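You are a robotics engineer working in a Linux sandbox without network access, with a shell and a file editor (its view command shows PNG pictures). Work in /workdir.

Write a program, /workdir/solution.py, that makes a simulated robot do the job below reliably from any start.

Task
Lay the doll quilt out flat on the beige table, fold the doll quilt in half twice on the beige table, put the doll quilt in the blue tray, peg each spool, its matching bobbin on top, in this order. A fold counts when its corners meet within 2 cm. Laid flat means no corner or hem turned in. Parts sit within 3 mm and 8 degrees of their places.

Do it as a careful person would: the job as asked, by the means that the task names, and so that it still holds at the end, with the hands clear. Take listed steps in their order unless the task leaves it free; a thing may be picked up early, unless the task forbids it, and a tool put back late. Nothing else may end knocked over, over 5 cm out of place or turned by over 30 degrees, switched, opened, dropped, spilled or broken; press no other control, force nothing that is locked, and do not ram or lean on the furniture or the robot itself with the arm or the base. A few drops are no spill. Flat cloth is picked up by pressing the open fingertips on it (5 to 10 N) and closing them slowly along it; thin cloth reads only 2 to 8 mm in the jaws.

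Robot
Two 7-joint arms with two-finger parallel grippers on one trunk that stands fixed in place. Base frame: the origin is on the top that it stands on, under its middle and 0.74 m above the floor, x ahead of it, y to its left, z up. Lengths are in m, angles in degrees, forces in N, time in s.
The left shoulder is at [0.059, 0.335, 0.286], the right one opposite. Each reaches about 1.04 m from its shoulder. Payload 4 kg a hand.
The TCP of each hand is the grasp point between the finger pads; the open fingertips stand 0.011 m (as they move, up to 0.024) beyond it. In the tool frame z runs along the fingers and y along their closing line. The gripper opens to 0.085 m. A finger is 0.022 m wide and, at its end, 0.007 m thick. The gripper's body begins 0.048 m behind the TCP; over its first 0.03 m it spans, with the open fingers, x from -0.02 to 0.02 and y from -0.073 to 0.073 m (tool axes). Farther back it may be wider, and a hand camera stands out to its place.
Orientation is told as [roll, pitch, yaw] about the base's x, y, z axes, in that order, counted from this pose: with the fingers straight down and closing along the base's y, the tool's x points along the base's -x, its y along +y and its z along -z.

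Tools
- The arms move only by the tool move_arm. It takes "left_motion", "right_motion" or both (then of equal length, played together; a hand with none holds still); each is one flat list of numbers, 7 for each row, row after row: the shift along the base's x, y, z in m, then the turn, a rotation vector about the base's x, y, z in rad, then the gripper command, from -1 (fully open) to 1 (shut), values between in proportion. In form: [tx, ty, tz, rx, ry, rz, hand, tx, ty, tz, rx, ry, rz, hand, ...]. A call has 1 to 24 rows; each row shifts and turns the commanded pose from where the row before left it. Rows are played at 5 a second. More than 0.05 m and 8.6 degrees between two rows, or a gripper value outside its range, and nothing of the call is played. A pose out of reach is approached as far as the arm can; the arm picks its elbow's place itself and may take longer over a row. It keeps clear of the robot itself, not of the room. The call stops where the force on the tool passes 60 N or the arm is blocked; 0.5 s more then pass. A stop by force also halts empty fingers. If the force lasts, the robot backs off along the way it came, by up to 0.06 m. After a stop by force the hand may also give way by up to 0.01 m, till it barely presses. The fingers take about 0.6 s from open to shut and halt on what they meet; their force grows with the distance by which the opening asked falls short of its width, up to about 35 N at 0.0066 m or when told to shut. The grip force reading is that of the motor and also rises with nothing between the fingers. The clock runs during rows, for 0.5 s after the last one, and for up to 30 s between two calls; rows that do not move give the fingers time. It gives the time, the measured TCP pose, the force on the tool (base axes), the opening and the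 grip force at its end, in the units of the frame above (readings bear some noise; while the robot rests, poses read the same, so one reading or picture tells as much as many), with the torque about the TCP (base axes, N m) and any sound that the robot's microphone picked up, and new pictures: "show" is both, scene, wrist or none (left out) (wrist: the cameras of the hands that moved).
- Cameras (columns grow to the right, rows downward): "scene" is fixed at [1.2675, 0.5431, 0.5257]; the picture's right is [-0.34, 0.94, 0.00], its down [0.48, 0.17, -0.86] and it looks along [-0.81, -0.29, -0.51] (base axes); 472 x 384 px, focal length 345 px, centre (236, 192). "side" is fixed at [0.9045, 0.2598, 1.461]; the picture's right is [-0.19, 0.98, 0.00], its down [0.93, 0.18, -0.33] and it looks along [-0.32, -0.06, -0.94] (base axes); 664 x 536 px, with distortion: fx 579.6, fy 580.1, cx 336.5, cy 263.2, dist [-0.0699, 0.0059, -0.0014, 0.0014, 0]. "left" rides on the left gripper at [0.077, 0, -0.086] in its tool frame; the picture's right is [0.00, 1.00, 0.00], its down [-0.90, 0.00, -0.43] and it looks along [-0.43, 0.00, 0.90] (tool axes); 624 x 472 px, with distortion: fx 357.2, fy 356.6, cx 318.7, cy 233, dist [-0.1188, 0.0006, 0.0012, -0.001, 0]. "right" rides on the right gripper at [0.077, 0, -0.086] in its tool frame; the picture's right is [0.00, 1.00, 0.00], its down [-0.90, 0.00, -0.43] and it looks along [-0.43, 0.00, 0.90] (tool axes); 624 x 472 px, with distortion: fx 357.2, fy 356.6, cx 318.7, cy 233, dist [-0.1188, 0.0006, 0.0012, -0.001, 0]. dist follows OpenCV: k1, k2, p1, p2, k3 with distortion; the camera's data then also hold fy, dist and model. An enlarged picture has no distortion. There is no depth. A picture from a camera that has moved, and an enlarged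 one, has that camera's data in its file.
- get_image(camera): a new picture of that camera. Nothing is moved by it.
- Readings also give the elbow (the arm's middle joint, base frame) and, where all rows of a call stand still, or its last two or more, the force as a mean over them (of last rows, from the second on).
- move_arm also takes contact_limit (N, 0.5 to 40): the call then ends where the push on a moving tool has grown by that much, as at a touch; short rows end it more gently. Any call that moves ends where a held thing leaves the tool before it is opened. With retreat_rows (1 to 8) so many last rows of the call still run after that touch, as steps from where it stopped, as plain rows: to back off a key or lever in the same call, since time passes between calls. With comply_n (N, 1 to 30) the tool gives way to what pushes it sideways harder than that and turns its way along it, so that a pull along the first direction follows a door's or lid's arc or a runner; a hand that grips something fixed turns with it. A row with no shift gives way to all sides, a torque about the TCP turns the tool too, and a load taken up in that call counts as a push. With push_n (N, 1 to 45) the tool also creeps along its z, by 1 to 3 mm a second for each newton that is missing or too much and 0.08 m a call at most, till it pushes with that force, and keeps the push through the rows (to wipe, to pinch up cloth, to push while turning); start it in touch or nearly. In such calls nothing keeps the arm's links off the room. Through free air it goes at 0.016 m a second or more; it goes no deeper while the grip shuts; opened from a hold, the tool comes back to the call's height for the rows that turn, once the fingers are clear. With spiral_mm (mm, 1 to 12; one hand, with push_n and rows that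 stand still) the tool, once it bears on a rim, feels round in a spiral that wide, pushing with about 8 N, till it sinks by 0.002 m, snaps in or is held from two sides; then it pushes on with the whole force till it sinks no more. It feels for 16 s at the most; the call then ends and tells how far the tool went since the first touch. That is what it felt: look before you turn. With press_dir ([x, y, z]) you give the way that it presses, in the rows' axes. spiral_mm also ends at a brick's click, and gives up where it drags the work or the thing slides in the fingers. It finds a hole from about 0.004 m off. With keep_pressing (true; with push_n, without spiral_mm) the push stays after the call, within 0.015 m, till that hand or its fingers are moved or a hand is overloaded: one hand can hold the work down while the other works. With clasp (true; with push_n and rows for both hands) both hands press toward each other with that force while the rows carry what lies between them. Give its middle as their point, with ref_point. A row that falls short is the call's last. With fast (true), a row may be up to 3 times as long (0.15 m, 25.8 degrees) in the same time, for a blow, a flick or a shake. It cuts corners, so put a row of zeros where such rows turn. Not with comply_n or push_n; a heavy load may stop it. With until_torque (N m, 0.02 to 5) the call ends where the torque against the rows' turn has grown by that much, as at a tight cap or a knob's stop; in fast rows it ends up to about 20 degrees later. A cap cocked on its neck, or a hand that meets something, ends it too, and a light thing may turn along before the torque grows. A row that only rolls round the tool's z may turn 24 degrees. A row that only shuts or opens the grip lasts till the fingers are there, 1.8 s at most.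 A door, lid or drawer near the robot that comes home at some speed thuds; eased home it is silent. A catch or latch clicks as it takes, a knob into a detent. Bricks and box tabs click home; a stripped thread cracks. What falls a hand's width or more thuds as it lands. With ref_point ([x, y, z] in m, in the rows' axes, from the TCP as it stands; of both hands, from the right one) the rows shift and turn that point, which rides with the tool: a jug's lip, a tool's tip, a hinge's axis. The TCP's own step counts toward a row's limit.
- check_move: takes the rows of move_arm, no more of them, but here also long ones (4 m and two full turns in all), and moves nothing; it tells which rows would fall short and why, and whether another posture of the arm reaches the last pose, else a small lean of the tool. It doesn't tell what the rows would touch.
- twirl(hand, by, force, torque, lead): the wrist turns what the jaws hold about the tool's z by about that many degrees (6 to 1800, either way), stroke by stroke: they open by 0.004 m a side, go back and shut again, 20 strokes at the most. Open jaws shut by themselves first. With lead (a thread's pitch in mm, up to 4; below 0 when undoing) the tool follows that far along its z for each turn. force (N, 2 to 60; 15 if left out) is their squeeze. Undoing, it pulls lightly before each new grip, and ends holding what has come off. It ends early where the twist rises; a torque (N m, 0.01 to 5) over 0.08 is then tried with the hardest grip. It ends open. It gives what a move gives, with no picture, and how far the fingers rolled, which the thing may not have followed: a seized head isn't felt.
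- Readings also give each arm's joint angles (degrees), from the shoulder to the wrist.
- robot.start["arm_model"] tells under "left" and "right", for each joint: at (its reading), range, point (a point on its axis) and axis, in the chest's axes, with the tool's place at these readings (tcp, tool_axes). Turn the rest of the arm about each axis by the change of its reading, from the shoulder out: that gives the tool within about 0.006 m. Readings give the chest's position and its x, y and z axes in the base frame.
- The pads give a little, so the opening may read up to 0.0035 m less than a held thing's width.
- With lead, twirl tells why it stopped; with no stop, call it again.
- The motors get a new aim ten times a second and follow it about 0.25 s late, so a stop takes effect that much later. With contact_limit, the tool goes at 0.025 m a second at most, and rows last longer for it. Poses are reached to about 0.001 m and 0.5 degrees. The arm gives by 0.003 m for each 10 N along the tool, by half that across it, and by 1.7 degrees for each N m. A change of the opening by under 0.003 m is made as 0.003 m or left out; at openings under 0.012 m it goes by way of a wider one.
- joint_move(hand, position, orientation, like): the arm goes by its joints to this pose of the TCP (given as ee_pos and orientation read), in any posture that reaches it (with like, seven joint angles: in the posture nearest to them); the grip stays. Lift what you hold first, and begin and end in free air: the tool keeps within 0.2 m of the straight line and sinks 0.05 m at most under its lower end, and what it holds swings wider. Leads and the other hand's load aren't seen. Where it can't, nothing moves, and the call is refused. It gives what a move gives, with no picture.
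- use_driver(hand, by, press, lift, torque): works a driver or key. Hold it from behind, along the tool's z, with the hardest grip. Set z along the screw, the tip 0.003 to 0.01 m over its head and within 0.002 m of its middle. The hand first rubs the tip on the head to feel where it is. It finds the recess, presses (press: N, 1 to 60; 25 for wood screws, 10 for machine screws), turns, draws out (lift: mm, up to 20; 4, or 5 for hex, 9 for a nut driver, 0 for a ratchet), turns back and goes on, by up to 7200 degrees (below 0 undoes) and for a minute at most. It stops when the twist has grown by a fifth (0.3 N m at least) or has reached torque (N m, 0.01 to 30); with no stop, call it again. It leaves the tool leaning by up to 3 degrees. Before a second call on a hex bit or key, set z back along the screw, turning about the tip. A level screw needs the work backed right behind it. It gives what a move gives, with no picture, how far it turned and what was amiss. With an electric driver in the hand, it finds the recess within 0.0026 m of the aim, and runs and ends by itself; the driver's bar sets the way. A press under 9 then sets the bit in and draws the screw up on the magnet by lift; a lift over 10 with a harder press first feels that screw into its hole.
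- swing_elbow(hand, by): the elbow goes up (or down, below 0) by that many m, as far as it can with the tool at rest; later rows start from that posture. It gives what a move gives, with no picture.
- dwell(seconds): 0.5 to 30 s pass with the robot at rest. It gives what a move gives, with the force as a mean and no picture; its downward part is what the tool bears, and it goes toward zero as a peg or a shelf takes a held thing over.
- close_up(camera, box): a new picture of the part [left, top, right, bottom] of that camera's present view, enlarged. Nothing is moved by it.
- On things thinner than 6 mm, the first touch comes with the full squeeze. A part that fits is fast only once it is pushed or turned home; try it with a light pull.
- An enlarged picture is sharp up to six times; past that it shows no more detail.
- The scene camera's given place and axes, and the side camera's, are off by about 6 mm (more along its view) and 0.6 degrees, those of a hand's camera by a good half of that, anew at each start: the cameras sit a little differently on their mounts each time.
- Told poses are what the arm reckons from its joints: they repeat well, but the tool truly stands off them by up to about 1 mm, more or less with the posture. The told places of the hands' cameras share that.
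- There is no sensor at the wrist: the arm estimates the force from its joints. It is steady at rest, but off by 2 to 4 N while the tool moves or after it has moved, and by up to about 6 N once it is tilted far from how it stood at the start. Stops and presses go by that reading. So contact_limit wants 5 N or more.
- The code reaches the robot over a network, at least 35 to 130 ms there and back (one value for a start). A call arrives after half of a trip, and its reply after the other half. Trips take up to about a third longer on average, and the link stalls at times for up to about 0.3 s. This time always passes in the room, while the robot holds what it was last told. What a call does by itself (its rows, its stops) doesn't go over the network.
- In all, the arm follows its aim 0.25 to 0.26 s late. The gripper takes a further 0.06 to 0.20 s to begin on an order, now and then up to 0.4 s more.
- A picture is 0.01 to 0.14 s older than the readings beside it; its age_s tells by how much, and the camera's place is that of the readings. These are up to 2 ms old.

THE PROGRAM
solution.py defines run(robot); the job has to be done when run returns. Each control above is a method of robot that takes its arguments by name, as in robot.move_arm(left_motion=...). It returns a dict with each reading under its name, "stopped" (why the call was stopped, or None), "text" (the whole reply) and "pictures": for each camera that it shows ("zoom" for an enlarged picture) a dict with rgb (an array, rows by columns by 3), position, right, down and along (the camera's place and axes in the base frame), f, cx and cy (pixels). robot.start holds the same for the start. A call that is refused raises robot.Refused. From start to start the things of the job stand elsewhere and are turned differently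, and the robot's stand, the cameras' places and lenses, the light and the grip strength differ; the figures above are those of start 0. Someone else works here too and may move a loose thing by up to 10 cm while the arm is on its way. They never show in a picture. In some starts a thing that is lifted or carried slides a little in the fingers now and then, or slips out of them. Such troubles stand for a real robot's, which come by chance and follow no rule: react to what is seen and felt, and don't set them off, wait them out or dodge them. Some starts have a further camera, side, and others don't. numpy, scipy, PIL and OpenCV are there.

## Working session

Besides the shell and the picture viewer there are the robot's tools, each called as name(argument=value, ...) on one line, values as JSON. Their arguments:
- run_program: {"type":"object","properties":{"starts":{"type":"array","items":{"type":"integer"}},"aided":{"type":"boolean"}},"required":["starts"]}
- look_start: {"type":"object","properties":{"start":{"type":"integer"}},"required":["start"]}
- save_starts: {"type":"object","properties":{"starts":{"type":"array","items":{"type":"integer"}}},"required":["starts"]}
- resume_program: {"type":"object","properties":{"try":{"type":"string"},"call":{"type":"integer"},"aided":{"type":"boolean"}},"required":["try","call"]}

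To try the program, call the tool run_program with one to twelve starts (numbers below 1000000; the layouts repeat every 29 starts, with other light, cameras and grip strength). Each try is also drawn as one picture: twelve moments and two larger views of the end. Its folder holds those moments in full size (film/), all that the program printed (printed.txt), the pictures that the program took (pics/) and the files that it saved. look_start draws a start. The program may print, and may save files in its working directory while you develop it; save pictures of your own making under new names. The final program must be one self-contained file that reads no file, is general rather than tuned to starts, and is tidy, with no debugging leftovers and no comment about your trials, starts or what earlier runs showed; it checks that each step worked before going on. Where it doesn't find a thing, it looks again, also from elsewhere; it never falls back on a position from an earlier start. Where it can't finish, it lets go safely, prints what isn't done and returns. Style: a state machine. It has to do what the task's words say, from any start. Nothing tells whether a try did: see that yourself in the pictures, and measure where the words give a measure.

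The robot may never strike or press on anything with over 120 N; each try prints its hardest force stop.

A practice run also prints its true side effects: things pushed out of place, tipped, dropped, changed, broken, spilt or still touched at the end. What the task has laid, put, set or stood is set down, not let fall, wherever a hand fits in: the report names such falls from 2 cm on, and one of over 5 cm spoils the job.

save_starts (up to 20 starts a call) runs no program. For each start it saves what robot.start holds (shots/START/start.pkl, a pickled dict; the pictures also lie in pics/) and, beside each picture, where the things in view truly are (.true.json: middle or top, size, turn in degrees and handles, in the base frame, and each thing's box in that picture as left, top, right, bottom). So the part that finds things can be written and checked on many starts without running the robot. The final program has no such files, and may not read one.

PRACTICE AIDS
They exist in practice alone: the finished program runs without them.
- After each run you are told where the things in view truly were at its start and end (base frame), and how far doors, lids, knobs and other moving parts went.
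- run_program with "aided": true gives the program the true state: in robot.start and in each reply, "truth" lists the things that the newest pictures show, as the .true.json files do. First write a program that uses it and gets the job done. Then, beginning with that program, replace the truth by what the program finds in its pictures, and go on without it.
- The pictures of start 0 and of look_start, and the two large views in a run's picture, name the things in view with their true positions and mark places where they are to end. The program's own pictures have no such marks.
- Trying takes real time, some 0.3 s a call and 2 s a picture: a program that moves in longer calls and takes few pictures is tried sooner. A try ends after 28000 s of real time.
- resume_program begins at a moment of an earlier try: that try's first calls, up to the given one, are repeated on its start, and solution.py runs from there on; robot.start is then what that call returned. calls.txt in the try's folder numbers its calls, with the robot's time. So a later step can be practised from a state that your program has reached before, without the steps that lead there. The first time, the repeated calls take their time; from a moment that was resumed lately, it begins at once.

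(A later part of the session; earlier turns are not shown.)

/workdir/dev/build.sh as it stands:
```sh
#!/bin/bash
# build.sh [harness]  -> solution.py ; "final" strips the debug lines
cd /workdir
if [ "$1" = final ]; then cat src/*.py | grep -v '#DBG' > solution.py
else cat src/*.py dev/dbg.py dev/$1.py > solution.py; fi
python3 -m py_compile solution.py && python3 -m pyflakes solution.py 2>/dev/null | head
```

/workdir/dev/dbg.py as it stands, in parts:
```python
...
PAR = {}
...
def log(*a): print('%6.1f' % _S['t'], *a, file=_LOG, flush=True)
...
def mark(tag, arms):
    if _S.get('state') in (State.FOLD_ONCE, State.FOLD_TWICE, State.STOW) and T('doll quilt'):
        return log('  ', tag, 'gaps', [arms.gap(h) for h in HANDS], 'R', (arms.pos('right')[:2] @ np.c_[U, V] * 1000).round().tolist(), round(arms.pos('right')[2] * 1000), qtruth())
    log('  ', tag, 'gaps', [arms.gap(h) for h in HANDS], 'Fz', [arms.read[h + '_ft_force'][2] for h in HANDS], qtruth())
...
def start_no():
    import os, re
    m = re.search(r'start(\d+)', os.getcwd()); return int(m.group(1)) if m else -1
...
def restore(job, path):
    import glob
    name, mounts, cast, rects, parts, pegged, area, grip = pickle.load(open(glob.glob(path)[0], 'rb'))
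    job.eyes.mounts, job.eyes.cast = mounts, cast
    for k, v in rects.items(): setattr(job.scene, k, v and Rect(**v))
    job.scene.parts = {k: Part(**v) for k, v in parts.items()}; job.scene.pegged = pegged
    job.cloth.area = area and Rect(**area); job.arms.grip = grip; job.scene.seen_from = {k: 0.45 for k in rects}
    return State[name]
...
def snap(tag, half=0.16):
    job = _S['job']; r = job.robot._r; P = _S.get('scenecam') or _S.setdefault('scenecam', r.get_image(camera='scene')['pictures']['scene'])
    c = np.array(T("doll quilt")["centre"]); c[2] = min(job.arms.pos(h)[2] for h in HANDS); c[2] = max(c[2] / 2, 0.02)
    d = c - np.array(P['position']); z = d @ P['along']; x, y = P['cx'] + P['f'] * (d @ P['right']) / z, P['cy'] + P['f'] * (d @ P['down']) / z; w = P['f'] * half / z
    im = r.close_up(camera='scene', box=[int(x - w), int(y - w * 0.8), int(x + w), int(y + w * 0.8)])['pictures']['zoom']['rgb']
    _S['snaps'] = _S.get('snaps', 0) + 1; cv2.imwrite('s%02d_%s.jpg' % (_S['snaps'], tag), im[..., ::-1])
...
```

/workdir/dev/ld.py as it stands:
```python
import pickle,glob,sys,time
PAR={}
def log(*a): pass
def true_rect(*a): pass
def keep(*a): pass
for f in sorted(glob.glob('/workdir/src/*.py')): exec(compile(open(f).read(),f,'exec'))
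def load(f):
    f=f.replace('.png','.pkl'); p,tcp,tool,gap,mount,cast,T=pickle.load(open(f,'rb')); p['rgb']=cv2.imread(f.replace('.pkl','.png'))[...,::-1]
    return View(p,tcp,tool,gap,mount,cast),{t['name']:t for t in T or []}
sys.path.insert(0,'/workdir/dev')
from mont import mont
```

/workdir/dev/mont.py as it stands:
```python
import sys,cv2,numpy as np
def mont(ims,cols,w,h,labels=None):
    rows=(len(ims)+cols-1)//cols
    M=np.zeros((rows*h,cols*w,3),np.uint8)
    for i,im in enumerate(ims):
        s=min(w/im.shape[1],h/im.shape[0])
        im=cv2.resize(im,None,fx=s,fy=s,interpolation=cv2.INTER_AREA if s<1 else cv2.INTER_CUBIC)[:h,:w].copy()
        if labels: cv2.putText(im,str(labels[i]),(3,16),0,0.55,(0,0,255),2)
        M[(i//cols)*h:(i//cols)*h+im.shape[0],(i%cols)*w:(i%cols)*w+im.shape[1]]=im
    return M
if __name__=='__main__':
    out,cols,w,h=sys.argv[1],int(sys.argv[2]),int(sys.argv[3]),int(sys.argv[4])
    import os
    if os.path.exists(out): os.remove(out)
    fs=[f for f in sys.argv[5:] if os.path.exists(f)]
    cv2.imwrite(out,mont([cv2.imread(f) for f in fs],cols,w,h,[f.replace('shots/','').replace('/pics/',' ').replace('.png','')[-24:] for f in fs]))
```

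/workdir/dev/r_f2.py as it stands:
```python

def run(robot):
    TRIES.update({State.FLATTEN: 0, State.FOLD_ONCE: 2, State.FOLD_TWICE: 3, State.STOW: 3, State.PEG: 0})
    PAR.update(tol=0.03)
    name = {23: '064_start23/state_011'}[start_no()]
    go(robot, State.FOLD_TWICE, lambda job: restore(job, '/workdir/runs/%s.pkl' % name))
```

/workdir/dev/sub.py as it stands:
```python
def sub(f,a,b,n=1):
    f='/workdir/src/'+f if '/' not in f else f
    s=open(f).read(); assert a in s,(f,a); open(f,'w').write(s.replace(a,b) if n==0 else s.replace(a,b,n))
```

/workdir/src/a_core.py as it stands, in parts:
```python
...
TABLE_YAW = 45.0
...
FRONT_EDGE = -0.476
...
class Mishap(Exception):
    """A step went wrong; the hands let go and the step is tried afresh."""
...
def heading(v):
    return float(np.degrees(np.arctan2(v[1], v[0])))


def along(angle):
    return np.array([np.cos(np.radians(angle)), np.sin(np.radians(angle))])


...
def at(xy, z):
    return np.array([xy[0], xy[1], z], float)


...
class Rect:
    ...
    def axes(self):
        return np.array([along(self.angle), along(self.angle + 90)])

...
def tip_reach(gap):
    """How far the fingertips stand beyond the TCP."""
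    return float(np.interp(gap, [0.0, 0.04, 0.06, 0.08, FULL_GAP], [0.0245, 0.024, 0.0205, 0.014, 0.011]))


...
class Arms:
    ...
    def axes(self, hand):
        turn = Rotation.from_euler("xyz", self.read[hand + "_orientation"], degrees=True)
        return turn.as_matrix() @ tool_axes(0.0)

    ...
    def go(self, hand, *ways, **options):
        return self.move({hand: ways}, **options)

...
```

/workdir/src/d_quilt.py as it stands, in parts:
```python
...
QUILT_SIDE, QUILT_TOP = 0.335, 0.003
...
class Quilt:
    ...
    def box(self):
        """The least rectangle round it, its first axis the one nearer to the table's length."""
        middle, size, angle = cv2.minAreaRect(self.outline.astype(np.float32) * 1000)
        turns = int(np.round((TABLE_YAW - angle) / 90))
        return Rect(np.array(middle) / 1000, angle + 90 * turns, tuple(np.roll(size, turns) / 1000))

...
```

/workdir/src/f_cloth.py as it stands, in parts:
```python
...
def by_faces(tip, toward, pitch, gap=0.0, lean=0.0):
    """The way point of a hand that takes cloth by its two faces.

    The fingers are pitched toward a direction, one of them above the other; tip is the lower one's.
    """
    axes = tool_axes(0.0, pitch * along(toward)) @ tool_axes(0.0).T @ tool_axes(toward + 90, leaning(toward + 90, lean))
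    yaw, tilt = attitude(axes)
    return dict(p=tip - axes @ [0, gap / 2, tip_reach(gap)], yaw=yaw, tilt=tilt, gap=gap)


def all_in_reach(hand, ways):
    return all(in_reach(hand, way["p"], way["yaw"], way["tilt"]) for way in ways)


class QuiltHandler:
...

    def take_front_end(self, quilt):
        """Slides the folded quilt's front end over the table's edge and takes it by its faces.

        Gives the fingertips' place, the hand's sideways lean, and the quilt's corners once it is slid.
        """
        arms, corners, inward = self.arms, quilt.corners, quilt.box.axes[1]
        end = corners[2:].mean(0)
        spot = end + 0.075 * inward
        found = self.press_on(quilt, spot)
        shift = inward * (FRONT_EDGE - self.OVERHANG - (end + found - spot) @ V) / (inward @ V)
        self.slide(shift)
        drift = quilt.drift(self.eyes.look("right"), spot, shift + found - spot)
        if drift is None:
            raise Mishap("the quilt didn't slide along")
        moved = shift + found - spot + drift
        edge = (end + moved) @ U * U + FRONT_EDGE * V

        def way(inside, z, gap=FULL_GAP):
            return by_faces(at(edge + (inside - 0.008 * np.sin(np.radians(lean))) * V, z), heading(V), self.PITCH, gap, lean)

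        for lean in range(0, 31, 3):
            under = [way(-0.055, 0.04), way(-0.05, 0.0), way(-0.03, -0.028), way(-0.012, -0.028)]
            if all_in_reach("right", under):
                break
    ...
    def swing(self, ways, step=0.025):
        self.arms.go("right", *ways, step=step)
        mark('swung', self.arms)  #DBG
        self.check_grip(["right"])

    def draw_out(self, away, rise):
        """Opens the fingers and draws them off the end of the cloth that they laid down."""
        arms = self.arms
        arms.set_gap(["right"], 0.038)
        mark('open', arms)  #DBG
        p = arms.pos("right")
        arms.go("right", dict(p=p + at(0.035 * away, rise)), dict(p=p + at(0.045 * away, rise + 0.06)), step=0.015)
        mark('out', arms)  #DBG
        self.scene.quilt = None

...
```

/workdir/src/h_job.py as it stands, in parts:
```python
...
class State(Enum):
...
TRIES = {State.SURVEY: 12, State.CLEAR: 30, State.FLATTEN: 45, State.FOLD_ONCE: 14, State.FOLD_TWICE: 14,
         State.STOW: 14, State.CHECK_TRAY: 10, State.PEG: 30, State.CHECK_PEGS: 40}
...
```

View /tmp/m.png

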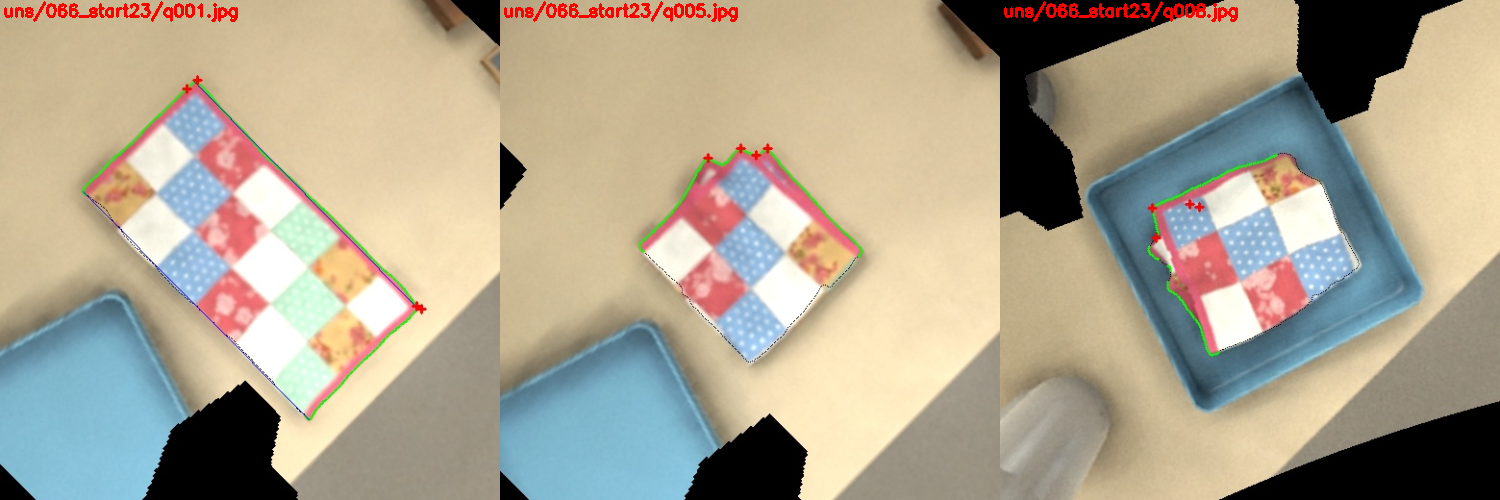

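```bash
cd /workdir && cat > /tmp/t.py <<'E'
exec(open('dev/ld.py').read())
for cu in (-0.03,0.02,0.05,0.09,0.19):
  for cv in (-0.35,-0.31,-0.27,-0.23,-0.15):
    o=[]
    for sq in (-40,-20,0,20,40):
        c=cu*U+cv*V; ok=''
        for k,toward in enumerate(45+sq+np.array([90,180,270])):
            lay = [by_faces(at(c + ahead * along(toward), z), toward, pitch) for ahead, z, pitch in
                   ((0.15, 0.21, 25), (0.14, 0.16, 25), (0.08, 0.13, 35), (0.0, 0.08, 40), (-0.055, 0.035, 40))]
            ok+='VUv'[k] if all_in_reach('right',lay) else '-'
        o.append(ok)
    print(cu,cv,o)
E
python3 /tmp/t.py
```

```text
-0.03 -0.35 ['---', '---', '---', '---', '---']
-0.03 -0.31 ['---', '---', '---', '---', '---']
-0.03 -0.27 ['---', '---', '---', '---', '---']
-0.03 -0.23 ['---', '---', '---', '---', '---']
-0.03 -0.15 ['---', '---', '---', '---', '---']
0.02 -0.35 ['-U-', 'VU-', 'VU-', 'V--', 'V--']
0.02 -0.31 ['-U-', '-U-', 'VU-', 'VU-', 'V--']
0.02 -0.27 ['-U-', '-U-', '-U-', 'VU-', 'V--']
0.02 -0.23 ['-U-', '-U-', '-U-', 'VU-', 'VU-']
0.02 -0.15 ['-Uv', '-Uv', '-U-', 'VU-', 'VU-']
0.05 -0.35 ['-U-', 'VU-', 'VU-', 'VU-', 'V--']
0.05 -0.31 ['-U-', 'VU-', 'VU-', 'VU-', 'V--']
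0.05 -0.27 ['-U-', '-U-', 'VU-', 'VU-', 'VU-']
0.05 -0.23 ['-Uv', '-U-', 'VU-', 'VU-', 'VU-']
0.05 -0.15 ['-Uv', '-Uv', '-U-', 'VU-', 'VU-']
0.09 -0.35 ['VU-', 'VU-', 'VU-', 'VU-', 'V--']
0.09 -0.31 ['-U-', 'VU-', 'VU-', 'VU-', 'V--']
0.09 -0.27 ['-U-', 'VU-', 'VU-', 'VU-', 'VU-']
0.09 -0.23 ['-Uv', '-U-', 'VU-', 'VU-', 'VU-']
0.09 -0.15 ['-Uv', '-Uv', 'VU-', 'VU-', 'VU-']
0.19 -0.35 ['VU-', 'VU-', 'VU-', 'VUv', 'VU-']
0.19 -0.31 ['VU-', 'VU-', 'VU-', 'VU-', 'VU-']
0.19 -0.27 ['VUv', 'VU-', 'VU-', 'VU-', 'VUv']
0.19 -0.23 ['-Uv', 'VU-', 'VU-', 'VU-', 'VUv']
0.19 -0.15 ['-Uv', 'VUv', 'VU-', 'VU-', 'VU-']
```

```bash
cd /workdir && cat > /tmp/ed.py <<'E'
exec(open('dev/sub.py').read())
def cut(f, a, b, new=''):
    f='/workdir/src/'+f; s=open(f).read(); i=s.index(a); j=s.index(b,i) if b else len(s); open(f,'w').write(s[:i]+new+s[j:])
sub('f_cloth.py','axes @ [0, gap / 2, tip_reach(gap)]','axes @ [0, np.sign(pitch) * gap / 2, tip_reach(gap)]')
sub('f_cloth.py','''    def take_front_end(self, quilt):
        """Slides the folded quilt's front end over the table's edge and takes it by its faces.
''','''    def take_front_end(self, quilt, aside):
        """Slides the folded quilt's front end over the table's edge and takes it by its faces, so far aside of its middle.
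''')
sub('f_cloth.py','edge = (end + moved) @ U * U + FRONT_EDGE * V','edge = ((end + moved) @ U + aside) * U + FRONT_EDGE * V')
cut('f_cloth.py','    def draw_out',None,'''    def draw_out(self, tip, toward, pitch):
        """Raises the upper finger and draws the lower one out from under the end of the cloth."""
        arms, away = self.arms, -np.sign(pitch) * along(toward)
        arms.go("right", *[by_faces(tip, toward, pitch, gap) for gap in (0.014, 0.026, 0.026)])
        mark('open', arms)  #DBG
        arms.go("right", *[by_faces(tip + at(d * away, z), toward, pitch, 0.026) for d, z in ((0.028, 0.006), (0.04, 0.07))], step=0.015)
        mark('out', arms)  #DBG
        self.scene.quilt = None

    def fold_twice(self, quilt):
        """Turns the strip's front half over like a page, its open corner onto the far one.

        The cloth is kept slack and hangs straight below the hand; pulled taut, its sides would sag.
        """
        start, lean, corners = self.take_front_end(quilt, PAR.get('aside', 0.012))
        far, near, inward = corners[0], corners[3], quilt.box.axes[1]
        goal = start[:2] + far - near - 2 * ((start[:2] - near) @ inward) * inward + PAR.get('o2', 0.0) * V
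        log('TURN far', (far @ np.c_[U, V]).round(4), 'near', (near @ np.c_[U, V]).round(4), 'goal', (goal[:2] @ np.c_[U, V]).round(4))  #DBG
        page = PAR.get('page', ((0.1, 0.055, 35), (0.25, 0.1, 20), (0.45, 0.145, 5), (0.56, 0.148, -5), (0.68, 0.125, -15), (0.8, 0.088, -25),
                (0.9, 0.052, -35), (0.96, 0.028, -45), (1.0, 0.018, -45)))
        ways = [by_faces(at(start[:2] + share * (goal - start[:2]), z), heading(V), pitch, lean=lean * (1 - share)) for share, z, pitch in page]
        if PAR.get('snap'):  #DBG
            for w in ways: self.swing([w]); snap('turn', 0.14)  #DBG
        else:  #DBG
         self.swing(ways)
        self.draw_out(at(goal, page[-1][1]), heading(V), page[-1][2])

    def stow(self, quilt):
        """Lifts the packet by its second fold and draws it down into the tray, square with the walls."""
        tray, length = self.scene.tray, QUILT_SIDE / 2 - self.OVERHANG
        square = (tray.angle - TABLE_YAW + 45) % 90 - 45
        path = PAR.get('path3', ((0.095, 0.215, 30), (0.095, 0.165, 30), (0.065, 0.14, 30), (0.02, 0.11, 30), (-0.025, 0.075, 30), (-0.055, 0.05, 30), (-0.072, 0.034, 25)))
        for toward in TABLE_YAW + square + np.array([180, 90, 270]):
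            lay = [by_faces(at(tray.centre + behind * along(toward), z), toward, pitch) for behind, z, pitch in path]
            if all_in_reach("right", lay):
                break
        else:
            raise Mishap("the tray is out of reach")
        start, lean, _ = self.take_front_end(quilt, 0.0)
        tail = start[:2] + length * V
        self.swing([by_faces(at(tail - length * np.cos(angle) * V, start[2] + (length + 0.01) * np.sin(angle)), heading(V),
                             min(90 - np.degrees(angle), self.PITCH), lean=lean) for angle in np.radians([20, 40, 60, 75])]
                   + [by_faces(at(tail - 0.02 * V, 0.222), heading(V), 0)], step=0.03)
        self.swing([by_faces(at((tail + tray.centre) / 2, 0.22), (heading(V) + toward) / 2, 10), lay[0]], step=0.035)
        if PAR.get('snap'):  #DBG
            for w in lay[1:]: self.swing([w]); snap('lay', 0.14)  #DBG
        else:  #DBG
         self.swing(lay[1:])
        behind, z, pitch = path[-1]
        self.draw_out(at(tray.centre + behind * along(toward), z), toward, pitch, )
''')
sub('f_cloth.py','def draw_out(self, tip, toward, pitch):','def draw_out(self, tip, toward, pitch, rise=0.006):')
sub('f_cloth.py','((0.028, 0.006), (0.04, 0.07))','((0.028, rise), (0.04, 0.07))')
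sub('f_cloth.py','toward, pitch, )','toward, pitch, rise=0.03)')
E
python3 /tmp/ed.py && sed -i 's/PAR.update(tol=0.03)/PAR.update(tol=0.03, snap=1)/' dev/r_f2.py && dev/build.sh r_f2
```

```text
(no output)
```

resume_program(try="064_start23", call=90, aided=true)

```text
start 23: the program ran to its end; ended at 270 s after 68 calls; force stops 0; side effects: none; picture: runs/067_start23/film.png
truly, at the start (base frame, m): doll quilt middle [0.528, 0.452, 0.019], its own corners [[0.562, 0.46, 0.001], [0.578, 0.383, 0.001], [0.394, 0.448, 0.001], [0.484, 0.609, 0.001]], 31% lying open; beige table top [0.172, 0.082, 0.0], turned 45.0 degrees; basket top [0.254, -0.142, 0.004], turned 28.0 degrees; peg stand middle [0.678, 0.351, 0.042], turned 36.0 degrees; teal quilting spool middle [0.473, 0.231, 0.022], turned -85.0 degrees; teal bobbin middle [0.759, 0.156, 0.01], turned 28.0 degrees; orange quilting spool middle [0.789, 0.306, 0.03], turned 41.0 degrees; orange bobbin middle [0.793, 0.238, 0.014], turned 41.0 degrees; blue tray middle [0.254, -0.142, 0.02], turned 28.0 degrees
truly, at the end (base frame, m): doll quilt middle [0.269, -0.132, 0.01], its own corners [[0.165, -0.096, 0.012], [0.158, -0.103, 0.011], [0.158, -0.1, 0.006], [0.182, -0.098, 0.005]], 26% lying open; beige table top [0.172, 0.082, 0.0], turned 45.0 degrees; basket top [0.254, -0.142, 0.004], turned 28.0 degrees; peg stand middle [0.678, 0.351, 0.042], turned 36.0 degrees; teal quilting spool middle [0.72, 0.249, 0.03], turned -79.0 degrees; teal bobbin middle [0.759, 0.156, 0.01], turned 28.0 degrees; orange quilting spool middle [0.789, 0.306, 0.03], turned 41.0 degrees; orange bobbin middle [0.793, 0.238, 0.014], turned 41.0 degrees; blue tray middle [0.254, -0.142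, 0.02], turned 28.0 degrees
Not done: peg the spools and bobbins; see that the spools and bobbins sit on their pegs
```

```bash
cd /workdir && cut -c1-200 runs/067_start23/log.txt | grep -v "pic v" | sed 's/gaps .0.0853, //; s/open 0.* top/top/'; python3 dev/mont.py /tmp/m.png 5 360 288 runs/067_start23/s*.jpg runs/067_start23/q*.jpg
```

```text
 174.8 == FOLD_TWICE  real 8 calls 0 j3 [-5.2, 20.9] elbow v 0.139
 181.4 quilt area 0.488 flat False box [0.1682 0.3365] 45.0 hem 0.67 Q [(430, -431, 1), (431, -437, 1), (435, -104, 6), (421, -103, 1)] top 0.017 pair 15 all 335
 185.9 drift [ 0.0006 -0.0016] 0.02
 189.0    touch 0.0853] R [351.0, -359.0] 12 Q [(430, -431, 1), (431, -437, 1), (435, -104, 6), (421, -103, 1)] top 0.017 pair 15 all 335
 190.9    slid 0.0853] R [351.0, -422.0] 12 Q [(431, -486, -14), (431, -493, -15), (437, -167, 6), (423, -163, 1)] top 0.017 pair 16 all 331
 191.9 drift [0.0004 0.0004] 0.03
 191.9 TAKE lean 3 lane 0.353 edge u 0.363 end v -0.497
 195.8    under 0.0853] R [362.0, -467.0] 8 Q [(431, -484, -15), (431, -491, -16), (437, -167, 6), (423, -163, 1)] top 0.017 pair 16 all 329
 201.3    shut 0.002] R [362.0, -492.0] 29 Q [(427, -495, 8), (426, -501, 11), (437, -167, 6), (423, -163, 1)] top 0.028 pair 16 all 339
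 201.3 TURN far [ 0.4316 -0.1658] near [ 0.4331 -0.4971] goal [ 0.3618 -0.1883]
 202.4    swung 0.002] R [362.0, -460.0] 75 Q [(417, -479, 46), (415, -483, 49), (437, -167, 6), (423, -163, 1)] top 0.073 pair 16 all 324
 203.8    swung 0.002] R [362.0, -412.0] 124 Q [(414, -440, 99), (414, -441, 101), (437, -167, 6), (423, -163, 1)] top 0.122 pair 16 all 295
 205.3    swung 0.002] R [363.0, -348.0] 169 Q [(416, -379, 151), (421, -375, 155), (436, -166, 7), (423, -163, 1)] top 0.167 pair 15 all 263
 206.4    swung 0.002] R [362.0, -312.0] 172 Q [(420, -339, 158), (429, -316, 161), (436, -166, 7), (423, -163, 1)] top 0.169 pair 25 all 236
 207.5    swung 0.002] R [362.0, -274.0] 149 Q [(425, -295, 138), (429, -264, 137), (436, -166, 7), (423, -163, 1)] top 0.146 pair 31 all 190
 208.7    swung 0.002] R [362.0, -236.0] 110 Q [(425, -260, 103), (421, -212, 93), (436, -166, 7), (423, -163, 1)] top 0.108 pair 49 all 141
 209.9    swung 0.002] R [361.0, -203.0] 72 Q [(426, -220, 66), (417, -180, 49), (436, -167, 6), (423, -163, 1)] top 0.072 pair 45 all 87
 210.9    swung 0.002] R [362.0, -182.0] 45 Q [(427, -198, 42), (422, -168, 23), (436, -166, 5), (423, -163, 1)] top 0.049 pair 36 all 54
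 211.7    swung 0.002] R [361.0, -171.0] 35 Q [(427, -185, 32), (427, -164, 19), (436, -167, 6), (423, -163, 1)] top 0.040 pair 25 all 39
 212.9    top 0.044 pair 15 all 26
 214.9    out 0.0258] R [361.0, -140.0] 114 Q [(428, -175, 11), (427, -161, 8), (436, -166, 3), (423, -163, 1)] top 0.037 pair 14 all 16
 214.9 == STOW  real 181 calls 24 j3 [30.4, 12.6] elbow v 0.089
 217.2 tray [ 0.254  -0.1414] 118.0 ([0.254, -0.142], 28.0)
 219.2 quilt area 0.248 flat False box [0.1683 0.1706] 44.6 hem 0.52 Q [(428, -175, 11), (427, -161, 8), (436, -166, 3), (423, -163, 1)] top 0.037 pair 14 all 16
 223.8 drift [-0.0006  0.0006] 0.35
 226.8    touch 0.0853] R [350.0, -252.0] 14 Q [(427, -175, 12), (427, -161, 8), (436, -166, 2), (423, -163, 1)] top 0.038 pair 15 all 17
 230.6    slid 0.0853] R [349.0, -422.0] 13 Q [(426, -345, 11), (425, -330, 8), (434, -335, 2), (421, -331, 1)] top 0.037 pair 15 all 18
 231.5 drift [-0.0016  0.0004] 0.19
 231.5 TAKE lean 0 lane 0.351 edge u 0.348 end v -0.4956
 235.6    under 0.0853] R [347.0, -465.0] 9 Q [(426, -345, 11), (425, -330, 8), (434, -335, 2), (421, -331, 1)] top 0.032 pair 15 all 18
 241.3    shut 0.0031] R [348.0, -491.0] 28 Q [(426, -344, 12), (424, -330, 7), (434, -335, 2), (421, -331, 1)] top 0.032 pair 16 all 18
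 244.0    swung 0.0031] R [347.0, -348.0] 247 Q [(424, -321, 87), (426, -330, 74), (429, -339, 74), (419, -346, 73)] top 0.243 pair 16 all 30
 247.0    swung 0.0031] R [0.0, -255.0] 236 Q [(-7, -178, 77), (-7, -182, 62), (1, -185, 59), (4, -190, 60)] top 0.233 pair 16 all 23
 247.9    swung 0.0031] R [1.0, -256.0] 186 Q [(6, -189, 34), (5, -194, 29), (13, -198, 25), (18, -221, 9)] top 0.183 pair 28 all 42
 248.9    swung 0.0031] R [29.0, -264.0] 161 Q [(-3, -191, 18), (-2, -193, 19), (5, -197, 14), (25, -215, 5)] top 0.158 pair 29 all 39
 250.1    swung 0.0031] R [72.0, -277.0] 132 Q [(1, -177, 22), (-1, -180, 22), (-3, -182, 12), (25, -206, 6)] top 0.129 pair 38 all 41
 251.3    swung 0.0031] R [115.0, -290.0] 96 Q [(29, -177, 10), (20, -177, 11), (23, -175, 6), (46, -193, 5)] top 0.093 pair 24 all 31
 252.3    swung 0.0031] R [144.0, -299.0] 71 Q [(38, -181, 12), (28, -181, 11), (31, -180, 6), (52, -195, 5)] top 0.068 pair 21 all 29
 253.2    swung 0.0031] R [159.0, -304.0] 56 Q [(49, -185, 12), (39, -185, 11), (41, -182, 6), (59, -198, 5)] top 0.054 pair 18 all 25
 254.4    top 0.050 pair 18 all 26
 256.3    out 0.0265] R [186.0, -312.0] 132 Q [(49, -185, 12), (39, -185, 11), (41, -182, 6), (59, -198, 5)] top 0.027 pair 18 all 25
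 256.3 == CHECK_TRAY  real 397 calls 48 j3 [30.3, -14.0] elbow v 0.089
 264.3 tray [ 0.2553 -0.141 ] 118.0 ([0.254, -0.142], 28.0)
 264.3 quilt area 0.263 flat False box [0.1831 0.1687] 26.8 hem 0.54 Q [(49, -185, 12), (39, -185, 11), (41, -182, 6), (59, -198, 5)] top 0.027 pair 18 all 25
 270.3 END real 417 calls 52 Q [(49, -185, 12), (39, -185, 11), (41, -182, 6), (59, -198, 5)] top 0.027 pair 18 all 25
```

View /tmp/m.png

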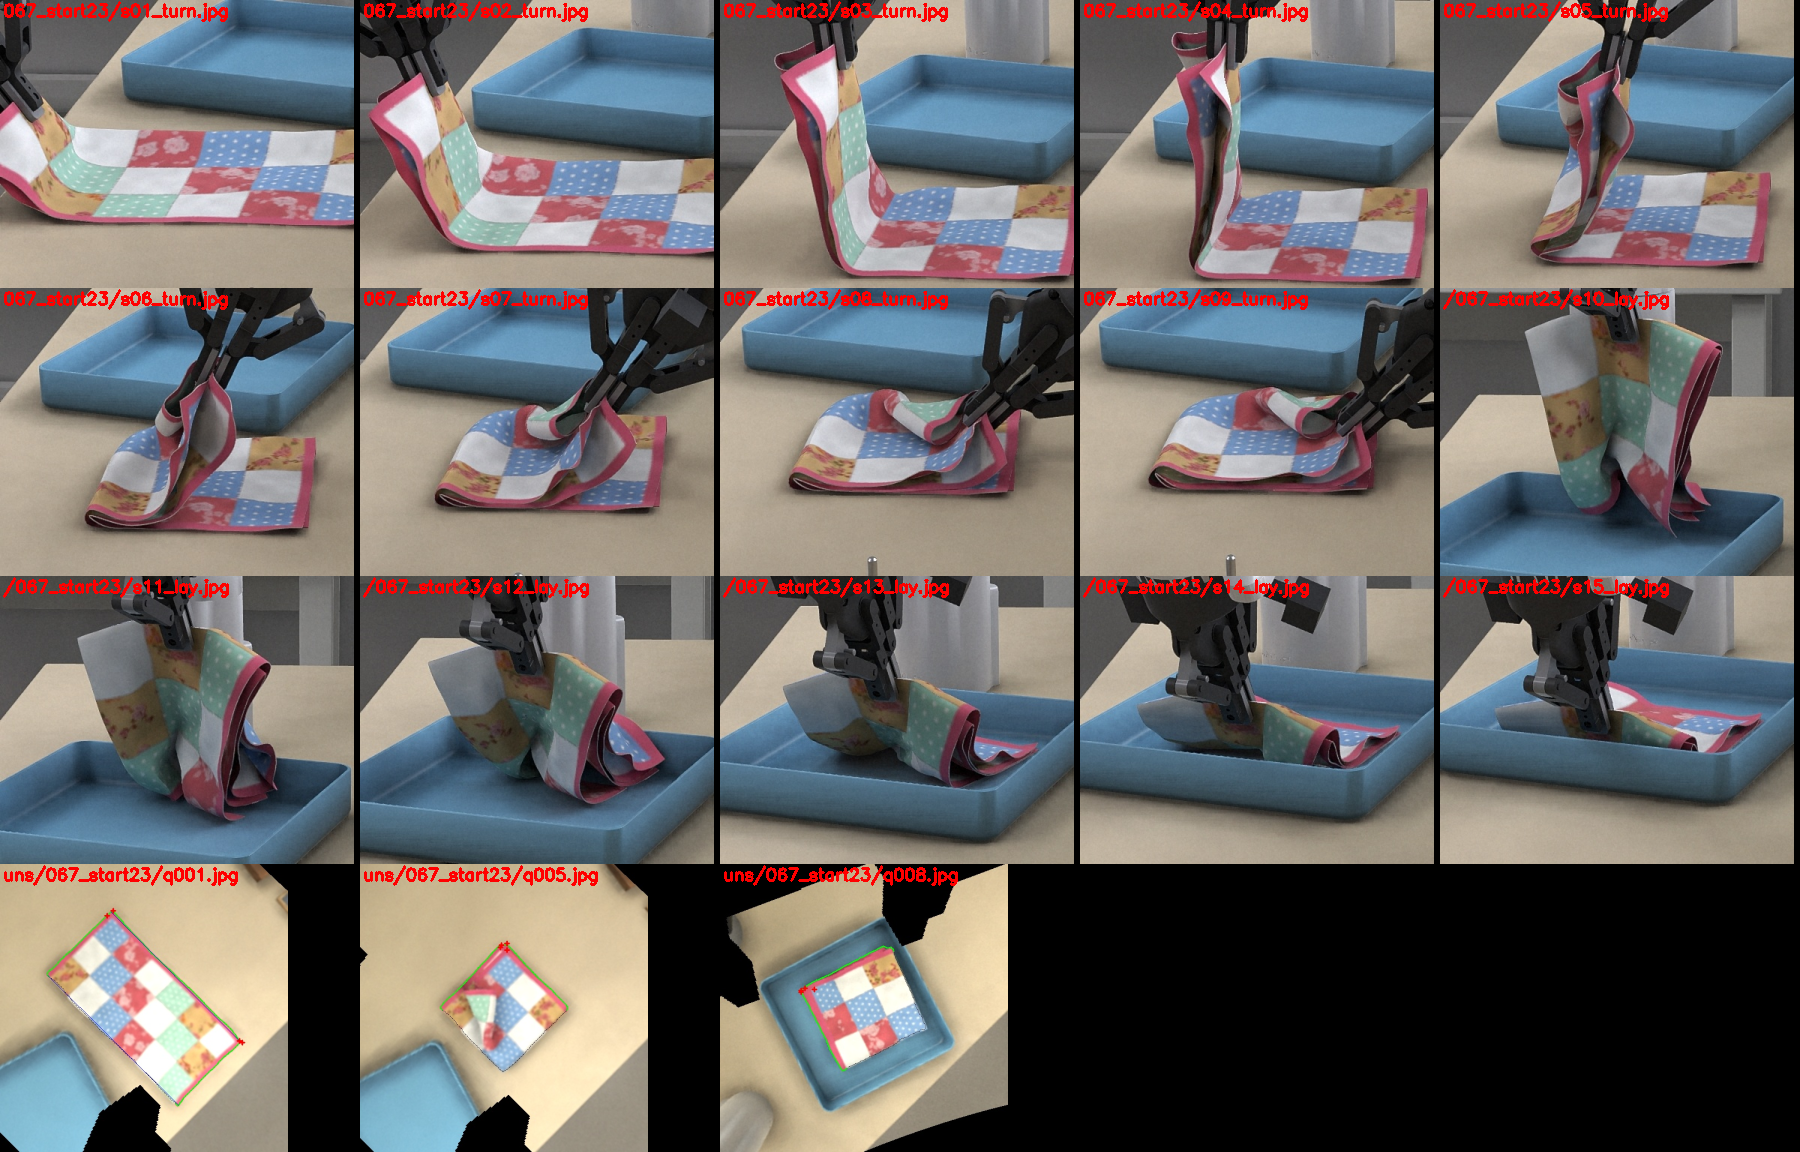

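```bash
cd /workdir && cat > dev/r_f2.py <<'E'

def run(robot):
    TRIES.update({State.FLATTEN: 0, State.FOLD_ONCE: 2, State.FOLD_TWICE: 3, State.STOW: 3, State.PEG: 0})
    PAR.update(tol=0.03, snap=1, aside=-0.002,
       page=((0.1, 0.045, 25), (0.25, 0.085, 10), (0.45, 0.14, -5), (0.56, 0.148, -20), (0.68, 0.127, -30), (0.8, 0.09, -35), (0.9, 0.053, -40), (0.96, 0.028, -45), (1.0, 0.018, -45)),
       path3=((0.145, 0.215, 30), (0.145, 0.168, 30), (0.10, 0.158, 30), (0.05, 0.135, 35), (0.005, 0.10, 35), (-0.03, 0.068, 35), (-0.055, 0.046, 30), (-0.068, 0.034, 25)))
    name = {23: '064_start23/state_011'}[start_no()]
    go(robot, State.FOLD_TWICE, lambda job: restore(job, '/workdir/runs/%s.pkl' % name))
E
cat > dev/show.sh <<'E'
#!/bin/bash
cd /workdir; d=$(ls -d runs/$1_*${2:+start$2} | head -1)
grep -E "==|quilt area|swung|open|out |MISHAP|TURN|TAKE|Trace|Error|shut|released|END" $d/log.txt | sed 's/gaps .0.0853, //; s/ open 0\.[0-9]* top/ top/' | cut -c1-170
python3 dev/mont.py /tmp/m.png 6 300 240 $(ls $d/s*.jpg 2>/dev/null | grep -v state) $d/q*.jpg
E
chmod +x dev/show.sh; dev/build.sh r_f2
```

```text
(no output)
```

resume_program(try="064_start23", call=90, aided=true)

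```text
start 23: the program ran to its end; ended at 272 s after 70 calls; force stops 0; side effects: none; picture: runs/068_start23/film.png
truly, at the start (base frame, m): doll quilt middle [0.528, 0.452, 0.019], its own corners [[0.562, 0.46, 0.001], [0.578, 0.383, 0.001], [0.394, 0.448, 0.001], [0.484, 0.609, 0.001]], 31% lying open; beige table top [0.172, 0.082, 0.0], turned 45.0 degrees; basket top [0.254, -0.142, 0.004], turned 28.0 degrees; peg stand middle [0.678, 0.351, 0.042], turned 36.0 degrees; teal quilting spool middle [0.473, 0.231, 0.022], turned -85.0 degrees; teal bobbin middle [0.759, 0.156, 0.01], turned 28.0 degrees; orange quilting spool middle [0.789, 0.306, 0.03], turned 41.0 degrees; orange bobbin middle [0.793, 0.238, 0.014], turned 41.0 degrees; blue tray middle [0.254, -0.142, 0.02], turned 28.0 degrees
truly, at the end (base frame, m): doll quilt middle [0.264, -0.132, 0.007], its own corners [[0.165, -0.094, 0.013], [0.159, -0.104, 0.015], [0.153, -0.099, 0.007], [0.158, -0.099, 0.005]], 27% lying open; beige table top [0.172, 0.082, 0.0], turned 45.0 degrees; basket top [0.254, -0.142, 0.004], turned 28.0 degrees; peg stand middle [0.678, 0.351, 0.042], turned 36.0 degrees; teal quilting spool middle [0.72, 0.249, 0.03], turned -79.0 degrees; teal bobbin middle [0.759, 0.156, 0.01], turned 28.0 degrees; orange quilting spool middle [0.789, 0.306, 0.03], turned 41.0 degrees; orange bobbin middle [0.793, 0.238, 0.014], turned 41.0 degrees; blue tray middle [0.254, -0.142, 0.02], turned 28.0 degrees
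Not done: peg the spools and bobbins; see that the spools and bobbins sit on their pegs
```

```bash
cd /workdir && dev/show.sh 068
```

```text
 174.8 == FOLD_TWICE  real 6 calls 0 j3 [-5.2, 20.9] elbow v 0.139
 181.4 quilt area 0.488 flat False box [0.1682 0.3365] 45.0 hem 0.67 Q [(430, -431, 1), (431, -437, 1), (435, -104, 6), (421, -103, 1)] top 0.017 pair 15 all 335
 189.3    touch 0.0853] R [351.0, -358.0] 12 Q [(430, -431, 1), (431, -437, 1), (435, -104, 6), (421, -103, 1)] top 0.017 pair 15 all 335
 191.2    slid 0.0853] R [351.0, -421.0] 12 Q [(431, -485, -12), (431, -491, -15), (437, -165, 6), (424, -162, 1)] top 0.017 pair 15 all 329
 192.2 TAKE lean 0 lane 0.353 edge u 0.35 end v -0.4969
 196.2    under 0.0853] R [350.0, -465.0] 10 Q [(431, -484, -13), (431, -490, -15), (438, -166, 6), (424, -162, 1)] top 0.017 pair 16 all 329
 201.7    shut 0.002] R [350.0, -491.0] 29 Q [(428, -494, 2), (429, -499, 4), (437, -165, 6), (424, -162, 1)] top 0.028 pair 15 all 337
 201.7 TURN far [ 0.4321 -0.1657] near [ 0.4335 -0.4969] goal [ 0.3483 -0.1887]
 203.1    swung 0.002] R [350.0, -456.0] 67 Q [(421, -483, 37), (423, -484, 42), (437, -165, 7), (424, -162, 1)] top 0.064 pair 15 all 324
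 204.3    swung 0.002] R [349.0, -408.0] 110 Q [(413, -447, 83), (416, -445, 83), (437, -165, 6), (424, -162, 1)] top 0.105 pair 15 all 297
 205.7    swung 0.002] R [349.0, -343.0] 164 Q [(423, -371, 145), (423, -359, 126), (437, -165, 7), (424, -162, 1)] top 0.158 pair 22 all 253
 206.9    swung 0.002] R [349.0, -305.0] 171 Q [(426, -325, 157), (420, -305, 126), (436, -166, 7), (424, -162, 1)] top 0.165 pair 37 all 225
 208.0    swung 0.002] R [349.0, -268.0] 149 Q [(427, -267, 132), (416, -243, 110), (436, -166, 7), (424, -162, 1)] top 0.144 pair 35 all 168
 209.2    swung 0.002] R [349.0, -231.0] 110 Q [(426, -229, 88), (404, -205, 59), (436, -166, 7), (424, -162, 1)] top 0.105 pair 43 all 110
 210.4    swung 0.002] R [348.0, -201.0] 72 Q [(423, -199, 46), (402, -205, 14), (436, -166, 6), (424, -162, 1)] top 0.067 pair 39 all 59
 211.4    swung 0.002] R [349.0, -183.0] 45 Q [(426, -187, 25), (400, -197, 2), (436, -166, 6), (424, -162, 1)] top 0.044 pair 37 all 48
 212.2    swung 0.002] R [348.0, -172.0] 35 Q [(426, -176, 15), (399, -202, 2), (436, -166, 6), (424, -162, 1)] top 0.031 pair 40 all 52
 213.4    open 0.0258] R [348.0, -181.0] 44 Q [(427, -175, 8), (399, -202, 2), (436, -166, 5), (424, -162, 1)] top 0.033 pair 39 all 52
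 215.4    out 0.0258] R [349.0, -140.0] 115 Q [(428, -176, 4), (399, -204, 2), (436, -166, 5), (424, -162, 1)] top 0.023 pair 40 all 53
 215.4 == STOW  real 181 calls 24 j3 [30.4, 12.2] elbow v 0.089
 219.8 quilt area 0.245 flat False box [0.1686 0.1679] 44.4 hem 0.53 Q [(428, -176, 4), (399, -204, 2), (436, -166, 5), (424, -162, 1)] top 0.023 pair 40 all 53
 227.6    touch 0.0853] R [350.0, -250.0] 14 Q [(429, -179, 6), (398, -203, 2), (437, -167, 6), (424, -163, 1)] top 0.024 pair 40 all 53
 231.4    slid 0.0853] R [349.0, -421.0] 13 Q [(429, -349, 7), (397, -373, 2), (436, -337, 6), (424, -333, 1)] top 0.024 pair 40 all 53
 232.3 TAKE lean 0 lane 0.35 edge u 0.347 end v -0.4962
 236.4    under 0.0853] R [348.0, -466.0] 10 Q [(428, -350, 5), (397, -373, 2), (436, -337, 6), (424, -333, 1)] top 0.022 pair 38 all 53
 241.9    shut 0.0031] R [347.0, -492.0] 29 Q [(427, -348, 4), (397, -373, 2), (436, -337, 5), (424, -333, 1)] top 0.026 pair 39 all 53
 244.6    swung 0.0031] R [347.0, -348.0] 246 Q [(425, -347, 86), (414, -351, 78), (424, -356, 71), (421, -362, 74)] top 0.243 pair 14 all 19
 247.8    swung 0.0031] R [-50.0, -241.0] 237 Q [(-46, -170, 78), (-51, -180, 69), (-42, -179, 58), (-36, -183, 60)] top 0.233 pair 14 all 24
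 248.7    swung 0.0031] R [-48.0, -241.0] 189 Q [(-42, -180, 29), (-47, -191, 18), (-38, -192, 7), (-32, -196, 10)] top 0.186 pair 16 all 26
 249.8    swung 0.0031] R [-5.0, -255.0] 179 Q [(-29, -170, 27), (-38, -181, 18), (-31, -180, 6), (-26, -180, 9)] top 0.176 pair 17 all 23
 251.0    swung 0.0031] R [43.0, -269.0] 155 Q [(-30, -155, 53), (-37, -164, 35), (-31, -157, 21), (-27, -158, 22)] top 0.152 pair 21 all 32
 252.2    swung 0.0031] R [88.0, -283.0] 120 Q [(25, -172, 12), (13, -174, 13), (13, -168, 7), (17, -173, 5)] top 0.117 pair 10 all 13
 253.2    swung 0.0031] R [121.0, -293.0] 88 Q [(31, -174, 12), (19, -177, 14), (19, -170, 7), (23, -175, 5)] top 0.085 pair 10 all 13
 254.2    swung 0.0031] R [142.0, -299.0] 68 Q [(42, -179, 12), (30, -182, 14), (30, -175, 7), (34, -178, 5)] top 0.065 pair 10 all 13
 255.0    swung 0.0031] R [153.0, -303.0] 56 Q [(50, -183, 12), (40, -185, 15), (38, -178, 7), (42, -182, 5)] top 0.053 pair 11 all 14
 256.2    open 0.0255] R [142.0, -299.0] 61 Q [(49, -182, 13), (40, -185, 15), (38, -178, 7), (42, -182, 5)] top 0.047 pair 10 all 13
 257.9    out 0.0255] R [180.0, -311.0] 132 Q [(50, -183, 13), (39, -186, 15), (38, -178, 7), (42, -182, 5)] top 0.018 pair 12 all 14
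 257.9 == CHECK_TRAY  real 432 calls 49 j3 [30.3, -13.5] elbow v 0.089
 266.0 quilt area 0.259 flat False box [0.1743 0.1719] 27.2 hem 0.54 Q [(50, -183, 13), (39, -186, 15), (38, -178, 7), (42, -182, 5)] top 0.018 pair 12 all 14
 271.9 END real 456 calls 53 Q [(50, -183, 13), (39, -186, 15), (38, -178, 7), (42, -182, 5)] top 0.018 pair 12 all 14
```

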